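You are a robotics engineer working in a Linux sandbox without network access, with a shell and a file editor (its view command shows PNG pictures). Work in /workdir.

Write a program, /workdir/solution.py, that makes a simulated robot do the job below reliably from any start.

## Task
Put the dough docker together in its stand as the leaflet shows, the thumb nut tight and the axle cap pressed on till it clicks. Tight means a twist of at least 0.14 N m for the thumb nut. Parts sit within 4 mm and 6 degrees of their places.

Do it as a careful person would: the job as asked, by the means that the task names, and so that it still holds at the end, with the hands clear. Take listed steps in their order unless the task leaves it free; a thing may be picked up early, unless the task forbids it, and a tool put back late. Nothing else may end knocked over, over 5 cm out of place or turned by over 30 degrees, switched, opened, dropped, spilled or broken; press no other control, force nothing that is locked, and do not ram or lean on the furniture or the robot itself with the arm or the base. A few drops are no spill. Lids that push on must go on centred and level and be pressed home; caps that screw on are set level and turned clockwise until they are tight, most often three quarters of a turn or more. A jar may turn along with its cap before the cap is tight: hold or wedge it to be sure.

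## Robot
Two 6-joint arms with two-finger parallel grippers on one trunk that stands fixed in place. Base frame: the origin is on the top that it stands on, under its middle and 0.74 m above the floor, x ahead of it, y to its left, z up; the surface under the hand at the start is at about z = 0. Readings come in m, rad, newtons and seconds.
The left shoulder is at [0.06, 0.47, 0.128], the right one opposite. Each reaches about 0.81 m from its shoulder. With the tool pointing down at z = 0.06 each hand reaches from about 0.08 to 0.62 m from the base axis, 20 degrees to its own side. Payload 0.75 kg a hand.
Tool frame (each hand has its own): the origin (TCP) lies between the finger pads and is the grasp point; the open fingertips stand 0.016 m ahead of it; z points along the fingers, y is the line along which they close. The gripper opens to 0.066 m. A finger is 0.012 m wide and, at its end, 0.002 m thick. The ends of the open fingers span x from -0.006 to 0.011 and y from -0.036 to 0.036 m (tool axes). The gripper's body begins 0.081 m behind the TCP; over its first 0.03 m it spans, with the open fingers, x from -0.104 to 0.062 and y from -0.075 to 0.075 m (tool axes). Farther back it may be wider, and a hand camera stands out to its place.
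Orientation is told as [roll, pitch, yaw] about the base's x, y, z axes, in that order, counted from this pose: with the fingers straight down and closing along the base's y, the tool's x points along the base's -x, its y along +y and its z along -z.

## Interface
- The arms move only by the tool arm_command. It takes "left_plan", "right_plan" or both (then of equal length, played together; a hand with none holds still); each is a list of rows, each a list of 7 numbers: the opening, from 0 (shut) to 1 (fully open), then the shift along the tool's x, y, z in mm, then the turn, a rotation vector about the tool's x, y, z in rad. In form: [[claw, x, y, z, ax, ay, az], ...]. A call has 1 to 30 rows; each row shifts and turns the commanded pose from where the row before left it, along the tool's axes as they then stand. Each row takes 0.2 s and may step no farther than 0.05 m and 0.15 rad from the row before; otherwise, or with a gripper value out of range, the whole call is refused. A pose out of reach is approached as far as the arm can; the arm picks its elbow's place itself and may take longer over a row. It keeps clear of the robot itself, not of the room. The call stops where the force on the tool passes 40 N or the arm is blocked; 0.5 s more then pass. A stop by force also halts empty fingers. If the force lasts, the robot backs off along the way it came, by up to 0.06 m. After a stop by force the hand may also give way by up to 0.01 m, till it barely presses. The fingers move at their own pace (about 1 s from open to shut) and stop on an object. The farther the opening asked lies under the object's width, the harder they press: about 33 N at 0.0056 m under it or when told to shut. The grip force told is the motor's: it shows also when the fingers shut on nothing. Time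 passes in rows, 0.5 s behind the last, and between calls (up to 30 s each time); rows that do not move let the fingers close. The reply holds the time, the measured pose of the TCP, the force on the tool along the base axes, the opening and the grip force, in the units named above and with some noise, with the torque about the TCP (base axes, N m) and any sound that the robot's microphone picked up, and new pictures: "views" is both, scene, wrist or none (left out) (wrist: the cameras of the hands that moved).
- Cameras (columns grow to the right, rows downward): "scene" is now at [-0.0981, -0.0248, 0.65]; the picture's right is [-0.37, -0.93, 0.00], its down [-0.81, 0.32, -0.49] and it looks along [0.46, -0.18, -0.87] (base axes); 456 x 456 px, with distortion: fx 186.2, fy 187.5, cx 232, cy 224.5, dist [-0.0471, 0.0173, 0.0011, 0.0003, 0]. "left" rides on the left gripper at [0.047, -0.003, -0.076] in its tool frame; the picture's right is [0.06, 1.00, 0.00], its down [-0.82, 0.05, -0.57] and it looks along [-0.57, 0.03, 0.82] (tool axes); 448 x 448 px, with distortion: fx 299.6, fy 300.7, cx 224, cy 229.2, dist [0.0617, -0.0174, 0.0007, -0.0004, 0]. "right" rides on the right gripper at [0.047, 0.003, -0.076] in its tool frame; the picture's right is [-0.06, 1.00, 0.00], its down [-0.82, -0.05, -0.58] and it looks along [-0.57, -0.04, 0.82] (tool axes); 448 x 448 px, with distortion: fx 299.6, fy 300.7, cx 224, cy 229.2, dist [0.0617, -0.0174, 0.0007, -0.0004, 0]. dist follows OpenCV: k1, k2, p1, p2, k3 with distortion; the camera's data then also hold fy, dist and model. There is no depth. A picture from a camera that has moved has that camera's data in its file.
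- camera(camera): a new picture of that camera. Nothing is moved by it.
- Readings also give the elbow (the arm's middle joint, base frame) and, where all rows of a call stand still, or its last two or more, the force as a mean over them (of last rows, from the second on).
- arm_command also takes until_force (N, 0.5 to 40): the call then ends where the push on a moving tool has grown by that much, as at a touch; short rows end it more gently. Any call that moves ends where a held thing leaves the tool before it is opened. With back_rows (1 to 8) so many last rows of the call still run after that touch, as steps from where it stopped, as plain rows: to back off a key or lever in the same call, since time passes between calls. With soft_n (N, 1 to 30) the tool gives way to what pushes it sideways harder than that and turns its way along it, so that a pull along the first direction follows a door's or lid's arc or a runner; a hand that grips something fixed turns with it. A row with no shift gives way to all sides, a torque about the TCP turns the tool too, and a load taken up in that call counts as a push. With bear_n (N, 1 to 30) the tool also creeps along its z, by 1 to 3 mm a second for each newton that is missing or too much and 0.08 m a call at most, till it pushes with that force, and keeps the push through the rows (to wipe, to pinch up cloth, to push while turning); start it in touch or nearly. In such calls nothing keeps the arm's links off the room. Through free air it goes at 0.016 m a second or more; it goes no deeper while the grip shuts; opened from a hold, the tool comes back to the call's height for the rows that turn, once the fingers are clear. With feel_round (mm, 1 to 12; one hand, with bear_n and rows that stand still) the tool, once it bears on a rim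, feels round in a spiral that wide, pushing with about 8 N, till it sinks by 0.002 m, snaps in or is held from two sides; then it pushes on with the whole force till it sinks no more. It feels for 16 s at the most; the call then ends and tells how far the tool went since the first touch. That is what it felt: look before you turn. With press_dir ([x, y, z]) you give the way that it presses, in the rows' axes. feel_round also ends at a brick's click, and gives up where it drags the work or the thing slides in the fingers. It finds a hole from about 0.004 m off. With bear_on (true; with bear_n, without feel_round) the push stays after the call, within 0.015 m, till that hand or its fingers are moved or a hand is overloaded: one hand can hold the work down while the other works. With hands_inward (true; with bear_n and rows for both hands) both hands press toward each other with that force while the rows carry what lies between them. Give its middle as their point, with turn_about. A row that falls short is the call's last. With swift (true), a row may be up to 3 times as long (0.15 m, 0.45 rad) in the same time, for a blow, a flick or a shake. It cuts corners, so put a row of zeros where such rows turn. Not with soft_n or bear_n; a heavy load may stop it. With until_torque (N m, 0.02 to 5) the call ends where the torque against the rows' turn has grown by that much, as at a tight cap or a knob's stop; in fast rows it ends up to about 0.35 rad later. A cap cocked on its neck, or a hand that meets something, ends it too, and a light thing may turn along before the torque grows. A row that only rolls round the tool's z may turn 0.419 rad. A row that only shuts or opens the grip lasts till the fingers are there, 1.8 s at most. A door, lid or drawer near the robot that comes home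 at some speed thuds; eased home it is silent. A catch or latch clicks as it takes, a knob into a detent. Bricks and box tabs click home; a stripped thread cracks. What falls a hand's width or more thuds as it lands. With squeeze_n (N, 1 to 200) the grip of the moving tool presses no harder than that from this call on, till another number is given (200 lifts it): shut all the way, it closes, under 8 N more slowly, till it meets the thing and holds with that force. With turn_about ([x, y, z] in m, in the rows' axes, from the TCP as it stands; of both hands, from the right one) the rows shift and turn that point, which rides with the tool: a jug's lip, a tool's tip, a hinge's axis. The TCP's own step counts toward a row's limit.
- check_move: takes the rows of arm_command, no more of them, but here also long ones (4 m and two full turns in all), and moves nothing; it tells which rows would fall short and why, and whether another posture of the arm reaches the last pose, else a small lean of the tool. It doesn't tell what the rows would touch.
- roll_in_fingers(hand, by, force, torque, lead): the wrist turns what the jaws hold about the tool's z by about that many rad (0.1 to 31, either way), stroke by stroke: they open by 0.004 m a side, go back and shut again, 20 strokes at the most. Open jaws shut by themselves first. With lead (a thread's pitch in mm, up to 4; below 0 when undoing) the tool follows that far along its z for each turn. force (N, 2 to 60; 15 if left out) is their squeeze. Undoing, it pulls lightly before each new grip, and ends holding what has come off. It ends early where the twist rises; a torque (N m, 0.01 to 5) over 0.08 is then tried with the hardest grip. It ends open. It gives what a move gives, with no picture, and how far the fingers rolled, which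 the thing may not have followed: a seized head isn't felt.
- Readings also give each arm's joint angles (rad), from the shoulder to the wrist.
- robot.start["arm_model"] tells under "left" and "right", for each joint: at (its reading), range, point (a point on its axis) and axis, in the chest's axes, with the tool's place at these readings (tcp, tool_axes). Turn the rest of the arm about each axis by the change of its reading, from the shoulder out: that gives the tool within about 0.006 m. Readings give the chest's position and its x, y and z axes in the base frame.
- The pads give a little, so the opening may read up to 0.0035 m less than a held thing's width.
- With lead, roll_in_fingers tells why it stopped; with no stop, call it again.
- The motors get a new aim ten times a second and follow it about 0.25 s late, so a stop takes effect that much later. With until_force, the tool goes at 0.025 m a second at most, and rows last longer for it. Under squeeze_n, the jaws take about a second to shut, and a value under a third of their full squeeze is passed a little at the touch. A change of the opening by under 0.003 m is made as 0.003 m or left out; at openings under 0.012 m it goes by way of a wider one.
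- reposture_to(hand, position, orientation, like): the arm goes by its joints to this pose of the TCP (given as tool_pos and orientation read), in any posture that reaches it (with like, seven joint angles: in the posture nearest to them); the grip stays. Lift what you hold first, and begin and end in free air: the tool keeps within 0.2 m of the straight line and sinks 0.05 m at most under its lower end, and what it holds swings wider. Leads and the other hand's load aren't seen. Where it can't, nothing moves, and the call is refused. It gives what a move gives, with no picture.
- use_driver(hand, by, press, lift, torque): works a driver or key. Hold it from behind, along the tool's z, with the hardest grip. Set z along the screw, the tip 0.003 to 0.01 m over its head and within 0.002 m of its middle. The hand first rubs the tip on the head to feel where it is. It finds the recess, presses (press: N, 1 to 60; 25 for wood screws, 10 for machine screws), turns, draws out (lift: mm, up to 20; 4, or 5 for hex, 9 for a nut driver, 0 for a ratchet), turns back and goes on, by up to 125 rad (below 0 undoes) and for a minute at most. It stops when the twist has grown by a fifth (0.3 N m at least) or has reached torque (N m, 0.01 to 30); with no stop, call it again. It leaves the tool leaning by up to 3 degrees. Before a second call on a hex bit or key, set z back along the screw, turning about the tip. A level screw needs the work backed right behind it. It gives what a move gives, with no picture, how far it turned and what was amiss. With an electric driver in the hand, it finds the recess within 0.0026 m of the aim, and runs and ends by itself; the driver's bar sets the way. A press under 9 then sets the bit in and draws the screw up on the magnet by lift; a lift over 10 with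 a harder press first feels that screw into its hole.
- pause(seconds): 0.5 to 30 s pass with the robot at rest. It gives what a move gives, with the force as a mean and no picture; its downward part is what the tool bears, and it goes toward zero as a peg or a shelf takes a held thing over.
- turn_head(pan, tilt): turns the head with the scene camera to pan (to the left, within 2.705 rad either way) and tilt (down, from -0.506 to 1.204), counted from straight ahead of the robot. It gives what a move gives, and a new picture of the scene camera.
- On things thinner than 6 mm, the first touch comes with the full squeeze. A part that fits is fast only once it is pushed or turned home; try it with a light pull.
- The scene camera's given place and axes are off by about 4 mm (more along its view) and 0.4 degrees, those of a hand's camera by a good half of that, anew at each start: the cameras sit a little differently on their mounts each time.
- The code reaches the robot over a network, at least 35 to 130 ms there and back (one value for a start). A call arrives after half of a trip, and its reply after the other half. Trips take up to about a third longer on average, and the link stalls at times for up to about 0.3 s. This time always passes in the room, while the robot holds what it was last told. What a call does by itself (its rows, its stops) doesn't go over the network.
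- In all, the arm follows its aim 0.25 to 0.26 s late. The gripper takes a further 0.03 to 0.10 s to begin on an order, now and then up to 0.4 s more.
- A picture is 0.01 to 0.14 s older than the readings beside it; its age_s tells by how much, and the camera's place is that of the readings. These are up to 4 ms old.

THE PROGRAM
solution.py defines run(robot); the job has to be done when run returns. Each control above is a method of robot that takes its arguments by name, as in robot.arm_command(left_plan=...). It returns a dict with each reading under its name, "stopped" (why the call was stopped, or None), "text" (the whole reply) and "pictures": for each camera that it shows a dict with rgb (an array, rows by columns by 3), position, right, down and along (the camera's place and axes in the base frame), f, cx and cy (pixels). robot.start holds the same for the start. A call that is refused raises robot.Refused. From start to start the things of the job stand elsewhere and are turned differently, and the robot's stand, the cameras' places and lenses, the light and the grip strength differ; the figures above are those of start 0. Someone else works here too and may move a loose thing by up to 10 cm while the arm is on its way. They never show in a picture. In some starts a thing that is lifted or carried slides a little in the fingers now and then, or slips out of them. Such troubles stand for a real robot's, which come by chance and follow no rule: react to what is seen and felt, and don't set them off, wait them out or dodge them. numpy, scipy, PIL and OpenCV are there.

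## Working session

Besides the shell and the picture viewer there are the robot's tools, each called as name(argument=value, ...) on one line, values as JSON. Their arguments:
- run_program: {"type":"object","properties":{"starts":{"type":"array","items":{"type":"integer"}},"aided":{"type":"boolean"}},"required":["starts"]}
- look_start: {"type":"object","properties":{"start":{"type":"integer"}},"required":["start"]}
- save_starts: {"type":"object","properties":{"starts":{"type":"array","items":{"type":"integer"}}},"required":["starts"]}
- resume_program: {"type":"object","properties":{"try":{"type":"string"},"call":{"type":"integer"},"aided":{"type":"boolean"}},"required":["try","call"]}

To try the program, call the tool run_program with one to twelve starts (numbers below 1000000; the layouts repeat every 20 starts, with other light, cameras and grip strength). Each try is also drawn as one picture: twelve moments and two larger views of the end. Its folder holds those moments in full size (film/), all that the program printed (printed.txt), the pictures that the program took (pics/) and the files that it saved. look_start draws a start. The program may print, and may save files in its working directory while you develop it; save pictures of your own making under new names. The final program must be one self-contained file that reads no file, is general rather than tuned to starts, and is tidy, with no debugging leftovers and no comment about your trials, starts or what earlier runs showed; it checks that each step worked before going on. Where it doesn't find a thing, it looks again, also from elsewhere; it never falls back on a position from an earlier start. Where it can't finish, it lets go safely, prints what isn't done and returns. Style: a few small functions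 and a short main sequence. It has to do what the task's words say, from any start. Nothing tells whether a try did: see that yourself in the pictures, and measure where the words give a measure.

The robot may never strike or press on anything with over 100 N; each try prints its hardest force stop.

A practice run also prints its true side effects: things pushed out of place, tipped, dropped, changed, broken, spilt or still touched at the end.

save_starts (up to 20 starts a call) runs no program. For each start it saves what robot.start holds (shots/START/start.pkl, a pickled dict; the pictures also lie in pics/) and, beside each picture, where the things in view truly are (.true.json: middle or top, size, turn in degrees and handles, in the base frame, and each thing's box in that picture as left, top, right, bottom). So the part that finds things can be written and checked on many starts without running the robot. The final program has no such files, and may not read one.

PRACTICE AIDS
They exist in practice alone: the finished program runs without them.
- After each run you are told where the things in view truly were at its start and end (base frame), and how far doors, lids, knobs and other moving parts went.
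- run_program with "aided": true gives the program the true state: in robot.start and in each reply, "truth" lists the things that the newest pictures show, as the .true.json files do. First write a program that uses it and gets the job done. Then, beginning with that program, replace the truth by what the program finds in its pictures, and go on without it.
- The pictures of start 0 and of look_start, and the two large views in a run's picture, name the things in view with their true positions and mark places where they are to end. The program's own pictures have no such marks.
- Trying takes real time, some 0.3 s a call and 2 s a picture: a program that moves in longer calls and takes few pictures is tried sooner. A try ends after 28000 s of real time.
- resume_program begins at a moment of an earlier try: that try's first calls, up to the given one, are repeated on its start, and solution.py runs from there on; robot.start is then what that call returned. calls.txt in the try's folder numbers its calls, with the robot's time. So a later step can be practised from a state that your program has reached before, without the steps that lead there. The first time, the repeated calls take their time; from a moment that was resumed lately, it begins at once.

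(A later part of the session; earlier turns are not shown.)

View /workdir/tmp/o.png

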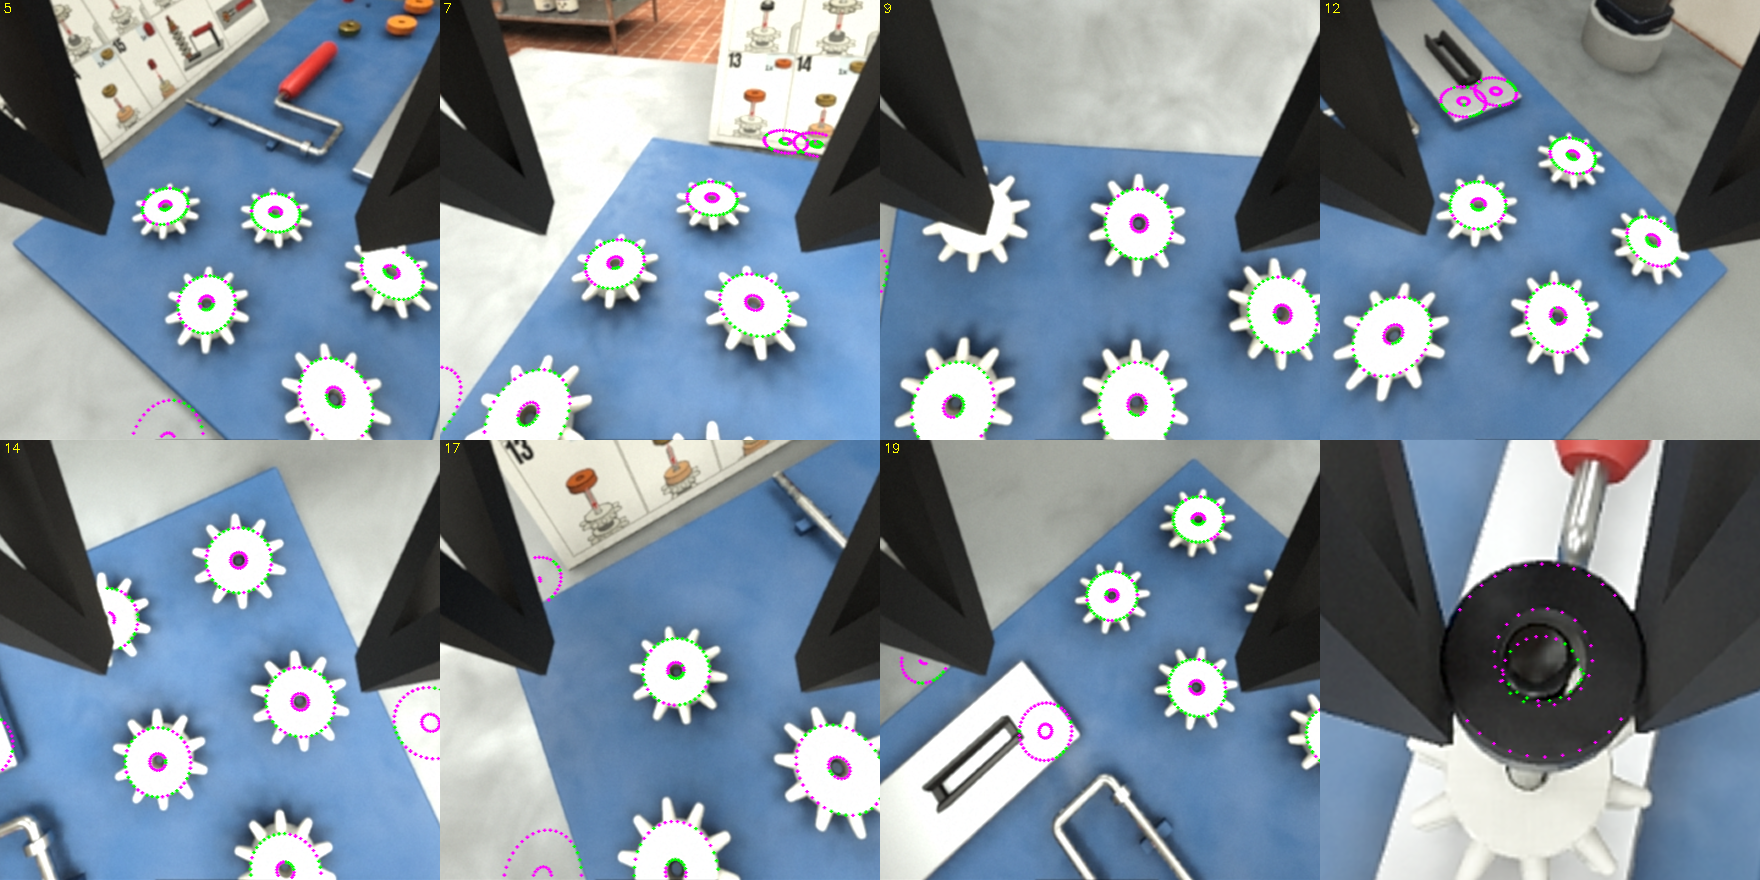

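```bash
cd /workdir && ls && wc -l src/*.py
```

```text
dev
pics
runs
shots
solution.py
src
src_ctx3
src_ctx4
src_ctx5
src_ctx6
src_ctx7
start0
tmp
   89 src/a_base.py
  185 src/b_arm.py
  182 src/c_view.py
  302 src/d_parts.py
  119 src/e_calib.py
   74 src/f_room.py
  229 src/g_job.py
  127 src/h_frame.py
  180 src/i_hands.py
  289 src/j_axle.py
   59 src/k_main.py
 1835 total
```

```bash
cd /workdir && cat src/a_*.py src/b_*.py src/c_*.py
```

```text
"""Puts the dough docker together in its stand.

The hand cameras first survey the board; these pictures also calibrate both arms. Every part is
then found by fitting its outline to the pictures, measured again in the fingers, brought to its
place and checked there. Lengths are in metres, angles in radians.
"""
from copy import copy
from itertools import product

import cv2
import numpy as np
from scipy.optimize import least_squares, lsq_linear
from scipy.spatial.transform import Rotation

X, Y, Z = np.eye(3)
BOARD_TOP = 0.012


class Failed(Exception):
    """A step did not work."""


# ---------------------------------------------------------------- geometry

def unit(v):
    return v / (np.linalg.norm(v, axis=-1, keepdims=True) + 1e-12)


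def norm(v):
    return np.linalg.norm(v, axis=-1)


def turn(v):
    """The rotation matrix of a rotation vector."""
    return cv2.Rodrigues(np.asarray(v, float))[0]


def turn_of(R):
    """The rotation vector of a rotation matrix."""
    return Rotation.from_matrix(R).as_rotvec()


def swing(a, b):
    """The least rotation that takes direction a to direction b."""
    axis = np.cross(a, b)
    return turn(unit(axis) * np.arctan2(norm(axis), a @ b))


def wrap(angle, period=2 * np.pi):
    return (angle + period / 2) % period - period / 2


def heading(v):
    return np.arctan2(v[1], v[0])


def between(a, b, n):
    return np.asarray(a) + np.linspace(0, 1, n)[:, None] * (np.asarray(b) - a)


def grid(reach, step, first=X, second=Y):
    t = np.arange(-reach, reach + step / 2, step)
    return (t[:, None, None] * first + t[None, :, None] * second).reshape(-1, len(first))


class Pose:
    """A place p with axes R; pose @ other chains poses, pose @ points moves points."""

    def __init__(self, p=(0, 0, 0), R=np.eye(3)):
        self.p, self.R = np.array(p, float), np.array(R, float)

    def __matmul__(self, other):
        if isinstance(other, Pose):
            return Pose(self.p + self.R @ other.p, self.R @ other.R)
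        return self.p + np.asarray(other) @ self.R.T

    def __add__(self, shift):
        return Pose(self.p + shift, self.R)

    def inverse(self):
        return Pose(-self.R.T @ self.p, self.R.T)

    def nudged(self, change):
        """Shifted and turned along its own axes by six numbers."""
        return self @ Pose(change[:3], turn(change[3:6]))

    def toward(self, other, share):
        return Pose(self.p + share * (other.p - self.p), self.R @ turn(share * turn_of(self.R.T @ other.R)))


# ---------------------------------------------------------------- arms

UPPER_ARM, FOREARM, HAND = np.array([0.05955, 0, 0.3]), 0.3, 0.1997
JOINT_LOW = np.array([-2.95, -1.75, 0.28, -2.95, -1.75, -2.95])
JOINT_HIGH = np.array([2.95, 1.2, 2.7, 2.95, 2.1, 2.95])
JOINT_STEP = np.array([0.07, 0.07, 0.09, 0.11, 0.11, 0.13])
RUN_UP = np.array([0.008, 0.006, 0.008, 0.014, 0.014, 0.014])
STIFFNESS = np.array([45, 265, 230, 12, 37, 12])
RESTING = 0.3  # the share of the shoulder's friction that bears down when the arm is told to stay where it is
FULL_GAP = 0.066


class Arm:
    """One arm. Joint angles are as read; poses are true ones, corrected by the calibration."""

    def __init__(self, robot, name):
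        self.robot, self.name = robot, name
        self.side = 1 if name == 'left' else -1
        self.shoulder = np.array([0.06, 0.47 * self.side, 0.128])
        self.error = np.zeros(15)  # joint offsets, shift of the base, shift and turn of the tool
        self.claw, self.opened = 1.0, FULL_GAP  # the opening asked, and the gap from which the fingers last shut
        self.load = None  # what is held: its kind and its pose in the tool's axes
        self.leans = []  # the leans of the tool with which it can put the next part on
        self.way = np.zeros(6)  # the way that each joint last went
        self.clicks = 0  # how many were heard during its moves
        self.read(robot.start)
        camera = self.told.inverse() @ camera_pose(robot.start['pictures'][name])
        self.mount = Pose([0.047, -0.003 * self.side, -0.0755], camera.R)  # the camera in the tool's axes

    def read(self, reply):
        self.reply = reply
        self.gap = reply[self.name + '_finger_gap']
        R = Rotation.from_euler('xyz', reply[self.name + '_orientation']).as_matrix() * [-1, 1, -1]
        self.told = Pose(reply[self.name + '_tool_pos'], R)
        rough = np.delete(reply[self.name + '_joint angles'], 2) * np.where([1, 0, 0, 1, 0, 1], -self.side, 1)
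        fine = self.inverse(self.told, rough)
        self.q = rough if fine is None else fine
        return reply

    def links(self, q):
        """The tool's pose, and each joint's place and axis."""
        R, p, places, axes = np.eye(3), self.shoulder, [], []
        for angle, axis, link in zip(q, (Z, Y, Y, Z, Y, Z), (0 * Z, UPPER_ARM, FOREARM * Z, 0 * Z, 0 * Z, HAND * Z)):
            R = R @ turn(angle * axis)
            places.append(p)
            axes.append(R @ axis)
            p = p + R @ link
        return Pose(p, R), np.array(places), np.array(axes)

    def inverse(self, pose, like=None):
        wrist, upper = pose.p - HAND * pose.R[:, 2] - self.shoulder, norm(UPPER_ARM)
        cos = (wrist @ wrist - upper ** 2 - FOREARM ** 2) / (2 * upper * FOREARM)
        if abs(cos) > 1:
            return None
        bend, knee = np.arccos(cos), np.arctan2(UPPER_ARM[0], UPPER_ARM[2])
        lean = np.arctan2(norm(wrist[:2]), wrist[2]) - np.arctan2(FOREARM * np.sin(bend), upper + FOREARM * cos)
        M = turn(-(lean + bend) * Y) @ turn(-heading(wrist) * Z) @ pose.R
        q = np.array([heading(wrist), lean - knee, bend + knee,
                      heading(M[:, 2]), np.arccos(np.clip(M[2, 2], -1, 1)), np.arctan2(M[2, 1], -M[2, 0])])
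        flipped = np.r_[q[:3], wrap(q[3] + np.pi), -q[4], wrap(q[5] + np.pi)]
        return q if like is None else min(q, flipped, key=lambda option: norm(option - like))

    def pose(self, q=None, error=None):
        q, error = self.q if q is None else q, self.error if error is None else error
        return self.links(q + error[:6])[0].nudged(error[9:]) + error[6:9]

    def joints(self, pose, like=None):
        """The joint angles for a pose, or None where the arm cannot take it."""
        q = self.inverse((pose + -self.error[6:9]) @ Pose().nudged(self.error[9:]).inverse(), like)
        if q is None:
            return None
        q = q - self.error[:6]
        return q if np.all((q > JOINT_LOW) & (q < JOINT_HIGH)) else None

    def downward(self, place, lean=0.0, spin=0.0, sway=0.0):
        """Axes of a tool that points down at a place, leans away from the shoulder and is spun."""
        return turn(heading(place - self.shoulder) * Z) @ turn((np.pi - lean) * Y) @ turn(sway * X) @ turn(spin * Z)

    def command(self, q, way):
        """The pose to ask for, so that weight and friction leave the joints at q."""
        reach = norm((self.links(q)[1][3] - self.shoulder)[:2])
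        sag = np.array([0, 0.048 * reach, 0.005, 0, 0, 0])
        friction = np.array([0.0025, 0.004 + 0.033 * reach, 0.007, 0.0025, 0.0043, 0.0037])
        return self.links(q - sag + way * friction)[0]

    def send(self, rows, **options):
        for start in range(0, len(rows), 30):
            plan = [[self.claw] + [float(v) for v in row] for row in rows[start:start + 30]]
            reply = self.read(self.robot.arm_command(**{self.name + '_plan': plan}, **options))
            self.clicks += any(sound in str(reply.get('heard')) for sound in ('snap', 'click'))
            if reply['stopped']:
                self.way, lost = RESTING * np.eye(6)[1], 'left the tool' in reply['stopped']
                self.load = None if lost else self.load
                if lost or not options:
                    raise Failed(reply['stopped'].split(';')[0])
                break
        return reply

    def follow(self, path, way=None, rest=1, **options):
        """Goes through a list of joint angles and comes to rest."""
        rows, last, at = [], self.q, self.command(self.q, self.way)
        for q, ahead in zip([self.q] + path, path[:1] + path):
            moves = np.abs(ahead - last) > 1e-3
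            self.way, last = np.where(moves, np.sign(ahead - last), self.way) if way is None else way, np.where(moves, q, last)
            goal = self.command(q, self.way)
            angle = turn_of(at.R.T @ goal.R)
            count = int(max(norm(goal.p - at.p) / 0.049, norm(angle) / 0.149)) + 1
            rows += [np.r_[(goal.p - at.p) @ at.R @ turn(angle * i / count) * 1000, angle] / count for i in range(count)]
            at = goal
        return self.send(rows + [np.zeros(6)] * rest, **options)

    def rest(self):
        return np.array([-0.33 * self.side, -0.48, 1.96, 0, 1.66, 0])

    def arc(self, start, end, pace=1.0):
        """Joint angles on the direct way between two postures."""
        return list(between(start, end, int(np.abs((end - start) / JOINT_STEP / pace).max()) + 2)[1:])

    def chain(self, q, poses, step=0.02):
        """Joint angles on straight ways from a posture through some poses, or None if it cannot be done."""
        start, path = self.pose(q), [q]
        for goal in poses:
            count = int(max(norm(goal.p - start.p) / step, norm(turn_of(start.R.T @ goal.R)) / 0.1)) + 1
            for i in range(count):
                path.append(self.joints(start.toward(goal, (i + 1) / count), path[-1]))
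                if path[-1] is None or np.abs(path[-1] - path[-2]).max() > 0.5:
                    return None
            start = goal
        return path[1:]

    def line(self, goal, step=0.02):
        path = self.chain(self.q, [goal], step)
        if path is None:
            raise Failed(f'the {self.name} arm cannot reach that far')
        return path

    def move(self, goal, step=0.02, **options):
        return self.follow(self.line(goal, step), **options)

    def creep(self, goal, point, way):
        """A fine move of a point of the tool to where the goal has it, in which no joint turns back."""
        end = self.joints(goal, self.q)
        if end is None:
            raise Failed(f'the {self.name} arm cannot reach that far')
        _, places, axes = self.links(end)
        effect = np.hstack([np.cross(axes, goal @ point - places), axes]).T / np.array([[3e-4, 3e-4, 1e-3, 0.01, 0.01, 0.02]]).T
        step = way * lsq_linear(effect * way, effect @ (end - self.q), (0, np.inf)).x
        return self.follow(list(between(self.q, self.q + step, int(norm(step) / 0.02) + 2)[1:]), way, 2)

    def ease(self, goal, point, onward):
        """Comes to a pose with each joint taking up its play on the way that it will have to go on."""
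        path = self.chain(self.q, [goal + -onward, goal], 1)
        if path is None:
            raise Failed(f'the {self.name} arm cannot reach that far')
        way = np.where(path[-1] < path[-2], -1, 1)
        run_up = path[-1] - path[-2] + way * RUN_UP
        self.move(self.pose(path[-1] - 1.4 * run_up), 0.012)
        for share in (0.8, 0.4, 0.15, 0):
            self.creep(self.pose(path[-1] - share * run_up), point, way)

    def press(self, point, force):
        """Bends the joints so that a point of the tool presses with a force, and lets off again."""
        _, places, axes = self.links(self.q)
        aim = self.q + np.cross(axes, self.pose() @ point - places) @ force / STIFFNESS
        if not self.follow(list(between(self.q, aim, 14)[1:]), rest=3, until_force=40)['stopped']:
            print('   press', force.round(0), self.reply[self.name + '_ft_force'], ((self.q - aim) * 1000).round(0))  # dbg
            reached, self.q = self.q, aim
            self.follow(list(between(aim, reached, 6)[1:]), np.zeros(6))

    def slacken(self):
        """Takes the strain out of the big joints, so that the hand rests lightly on what it holds and cannot creep up."""
        self.follow([self.q], np.r_[0, RESTING, 0, self.way[3:]])

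    def grip(self, gap, **options):
        self.claw, self.opened = float(np.clip(gap / FULL_GAP, 0, 1)), gap or self.opened
        return self.send([np.zeros(6)] * 2, **options)

    def release(self):
        self.load = None
        self.grip(max(self.opened, self.gap + 0.012))

    def look(self):
        return View(self.send([np.zeros(6)], views='wrist')['pictures'][self.name], self)


# ---------------------------------------------------------------- pictures

FINGER = np.array([[-18.9, 4.7, -30], [-1.5, -0.2, 16.5], [8.4, 0.1, 17.4], [14.4, 15.8, -15]]) / 1000


def camera_pose(picture):
    axes = np.array([picture['right'], picture['down'], picture['along']]).T
    return Pose(picture['position'], Rotation.from_matrix(axes).as_matrix())


def finger_corners(gap, side):
    """The outline of a finger as the hand's camera sees it, in the tool's axes."""
    return (FINGER + gap / 2 * Y) * [1, side, 1]


class View:
    """A picture with its camera; `free` marks what the fingers do not hide."""

    def __init__(self, picture, arm=None):
        self.lens = np.array([[picture['f'], 0, picture['cx']], [0, picture['fy'], picture['cy']], [0, 0, 1]])
        self.dist = np.array(picture['dist'], float)
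        self.image = cv2.GaussianBlur(np.asarray(picture['rgb'], np.float32), (0, 0), 0.8)
        self.across, self.down = (cv2.Sobel(self.image, -1, i, 1 - i, ksize=1) / 2 for i in (1, 0))
        self.free = np.pad(np.ones(np.array(self.image.shape[:2]) - 6, np.uint8), 3)
        self.picture, self.arm, self.camera = picture, arm, camera_pose(picture)
        if arm:
            self.q, self.gap, self.tool = arm.q, arm.gap, arm.pose()
            self.camera = self.tool @ arm.mount
            for side in (1, -1):
                back, near, far, root = self.tool @ finger_corners(self.gap, side)
                line = self.project(np.vstack([between(1.6 * back - 0.6 * near, near, 8), between(far, 1.9 * root - 0.9 * far, 8)]))
                edge = 225 + 700 * side
                outline = [np.round(np.vstack([line, [[edge, line[-1, 1]], [edge, 900], [line[0, 0], 900]]])).astype(np.int32)]
                cv2.polylines(cv2.fillPoly(self.free, outline, 0), outline, True, 0, 5)

    def in_hand(self):
        """The same picture, with its camera placed in the tool's axes."""
        view = copy(self)
        view.camera = self.arm.mount
        return view

    def without(self, things):
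        """The same picture, with what some balls cover marked as hidden."""
        view, depths = copy(self), (things[:, :3] - self.camera.p) @ self.camera.R[:, 2]
        view.free = self.free.copy()
        for pixel, radius, depth in zip(self.project(things[:, :3]), things[:, 3], depths):
            if depth > 0.05 and np.abs(pixel).max() < 999:
                cv2.circle(view.free, (round(pixel[0]), round(pixel[1])), round(self.lens[0, 0] * radius / depth), 0, -1)
        return view

    def project(self, points, camera=None):
        camera = camera or self.camera
        local = (points - camera.p) @ camera.R
        x, y = (local[..., i] / np.maximum(local[..., 2], 1e-3) for i in (0, 1))
        k1, k2, p1, p2, k3 = self.dist
        r2 = np.minimum(x * x + y * y, 3)
        gain = 1 + r2 * (k1 + r2 * (k2 + r2 * k3))
        bent = np.stack([x * gain + 2 * p1 * x * y + p2 * (r2 + 2 * x * x), y * gain + 2 * p2 * x * y + p1 * (r2 + 2 * y * y)], -1)
        return bent * np.diag(self.lens)[:2] + self.lens[:2, 2]

    def sample(self, image, pixels, how=cv2.INTER_LINEAR):
        flat = np.clip(pixels, -9, 999).astype(np.float32).reshape(-1, pixels.shape[-2], 2)
        return cv2.remap(image, flat, None, how).reshape(pixels.shape[:-1] + image.shape[2:])

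    def shows(self, points):
        return self.sample(self.free, self.project(points), cv2.INTER_NEAREST) > 0

    def colour(self, points):
        return self.sample(self.image, self.project(points))

    def normals(self, points, tangents):
        along = unit(self.project(points + 1e-4 * tangents) - self.project(points))
        return along[:, ::-1] * [-1, 1]

    def contrast(self, pixels, normals, tint, how=cv2.INTER_LINEAR):
        """How fast the colour changes across a line: toward the tint, or any way if that is zero."""
        slope = self.sample(self.across, pixels, how) * normals[..., :1] + self.sample(self.down, pixels, how) * normals[..., 1:]
        return np.where(tint.any(-1), (slope * tint).sum(-1), norm(slope))

    def edges(self, pixels, normals, tint, reach):
        """Offset and strength of the best edge within reach of each pixel."""
        steps = np.arange(-reach - 0.5, reach + 0.6, 0.5)
        power = self.contrast(pixels[:, None] + steps[:, None] * normals[:, None], normals[:, None], tint[:, None], cv2.INTER_CUBIC)
        peak = (power[:, 1:-1] >= power[:, :-2]) & (power[:, 1:-1] > power[:, 2:])
        rows, best = np.arange(len(pixels)), np.argmax(peak * power[:, 1:-1] / (1 + (steps[1:-1] / reach) ** 2), 1)
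        before, top, after = (power[rows, best + i] for i in range(3))
        fine = np.clip(0.25 * (before - after) / np.minimum(before - 2 * top + after, -1e-6), -0.5, 0.5)
        return steps[best + 1] + fine, top * peak[rows, best]


# ---------------------------------------------------------------- fitting outlines
# A shape is a function of the eye's place in the thing's own axes. It gives rows of nine numbers:
# a point of the outline, its direction, and the change of colour toward its right-hand side.

ANY, DARKER = np.zeros(3), -np.ones(3) / 3


def outline(points, tangents, tint=ANY):
    return np.hstack(np.broadcast_arrays(points, tangents, tint))


def edge(a, b, count, tint=ANY):
    return outline(between(a, b, count), unit(np.subtract(b, a)), tint)


def rim(radius, height, count, tint=ANY, span=(0, 2 * np.pi)):
    angle = span[0] + (np.arange(count) + 0.5) * (span[1] - span[0]) / count
    out = np.c_[np.cos(angle), np.sin(angle), 0 * angle]
    return outline(radius * out + height * Z, np.cross(Z, out), tint)


def rod(a, b, radius, eye, count, tint=ANY):
    """The two flanks of a cylinder."""
    a, b = np.array(a, float), np.array(b, float)
    out = radius * unit(np.cross(b - a, eye - a))
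    return np.vstack([edge(a + out, b + out, count, tint), edge(b - out, a - out, count, tint)])


def silhouette(points, eye, count, tint):
    """The outline of the convex body that some points span."""
    local = (points - eye) @ swing(Z, unit(points.mean(0) - eye))
    flat = local[:, :2] / local[:, 2:]
    hull = cv2.convexHull(np.float32(flat), clockwise=True, returnPoints=False).ravel()
    hull = np.r_[hull, hull[0]]
    length = np.r_[0, np.cumsum(norm(np.diff(flat[hull], axis=0)))]
    place = np.interp((np.arange(count) + 0.5) / count * length[-1], length, np.arange(len(hull)))
    first, second = points[hull[place.astype(int)]], points[hull[place.astype(int) + 1]]
    return outline(first + (place % 1)[:, None] * (second - first), unit(second - first), tint)


def visible_outline(view, shape, pose):
    rows = shape(pose.inverse() @ view.camera.p)
    rows = rows[view.shows(pose @ rows[:, :3])] if len(rows) else rows
    return rows[:, :3], rows[:, 3:6], rows[:, 6:]


def on_edges(views, shape, pose, shifts):
    """For each shift of a pose, how well the outline lies on the edges of the pictures, from 0 to 1."""
    score = np.zeros(len(shifts))
    for view in views:
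        rows = shape(pose.inverse() @ view.camera.p)
        points = pose @ rows[:, :3]
        power = view.contrast(view.project(points + shifts[:, None]), view.normals(points, rows[:, 3:6] @ pose.R.T), rows[:, 6:])
        score += np.where(view.shows(points + shifts[:, None]), np.tanh(power / 8), 0.15).mean(1)
    return score / len(views)


def search(views, shape, pose, shifts):
    return pose + shifts[np.argmax(on_edges(views, shape, pose, shifts))]


def fit(views, shape, pose, doubt, reaches=(4, 3, 2, 1.5), start=np.zeros(6)):
    """Refines a pose, within the doubt about its own six ways to move.

    Gives it with the share and the number of outline points that then lie on an edge.
    """
    doubt, change = np.array(doubt, float), start.copy()
    for reach in reaches:
        now, effects, offsets, weights = pose.nudged(change * doubt), [np.zeros((0, 6))], [[]], [[]]
        for view in views:
            points, tangents, tint = visible_outline(view, shape, now)
            if len(points):
                pixels, normals = view.project(now @ points), view.normals(now @ points, tangents @ now.R.T)
                offset, power = view.edges(pixels, normals, tint, reach)
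                moved = np.array([view.project(pose.nudged((change + step) * doubt) @ points) for step in 0.01 * np.eye(6)])
                effects.append(100 * ((moved - pixels) * normals).sum(-1).T)
                offsets.append(offset)
                weights.append(np.clip((power - 1.5) / 6, 0, 1))
        effect, offset, weight, step = np.vstack(effects), np.concatenate(offsets), np.concatenate(weights), np.zeros(6)
        for scale in reach / np.array([1, 2, 3, 3]):
            trust = weight / (1 + ((offset - effect @ step) / scale) ** 2) ** 2
            step = np.linalg.solve(effect.T @ (effect * trust[:, None]) + np.eye(6), effect.T @ (trust * offset) - change)
        change += step
    good = (np.abs(offset - effect @ step) < 0.8) & (weight > 0.15)
    return pose.nudged(change * doubt), good.sum() / max(len(good), 1), good.sum()


def refit(views, shape, pose, doubt, reaches=(5, 3, 2, 1.5), tries=12):
    """The best of several fits that begin at different poses within the doubt."""
    starts = np.random.default_rng(0).normal(size=(tries, 6)) * np.linspace(0, 1, tries)[:, None]
    return max((fit(views, shape, pose, doubt, reaches, start) for start in starts), key=lambda result: result[1])
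```

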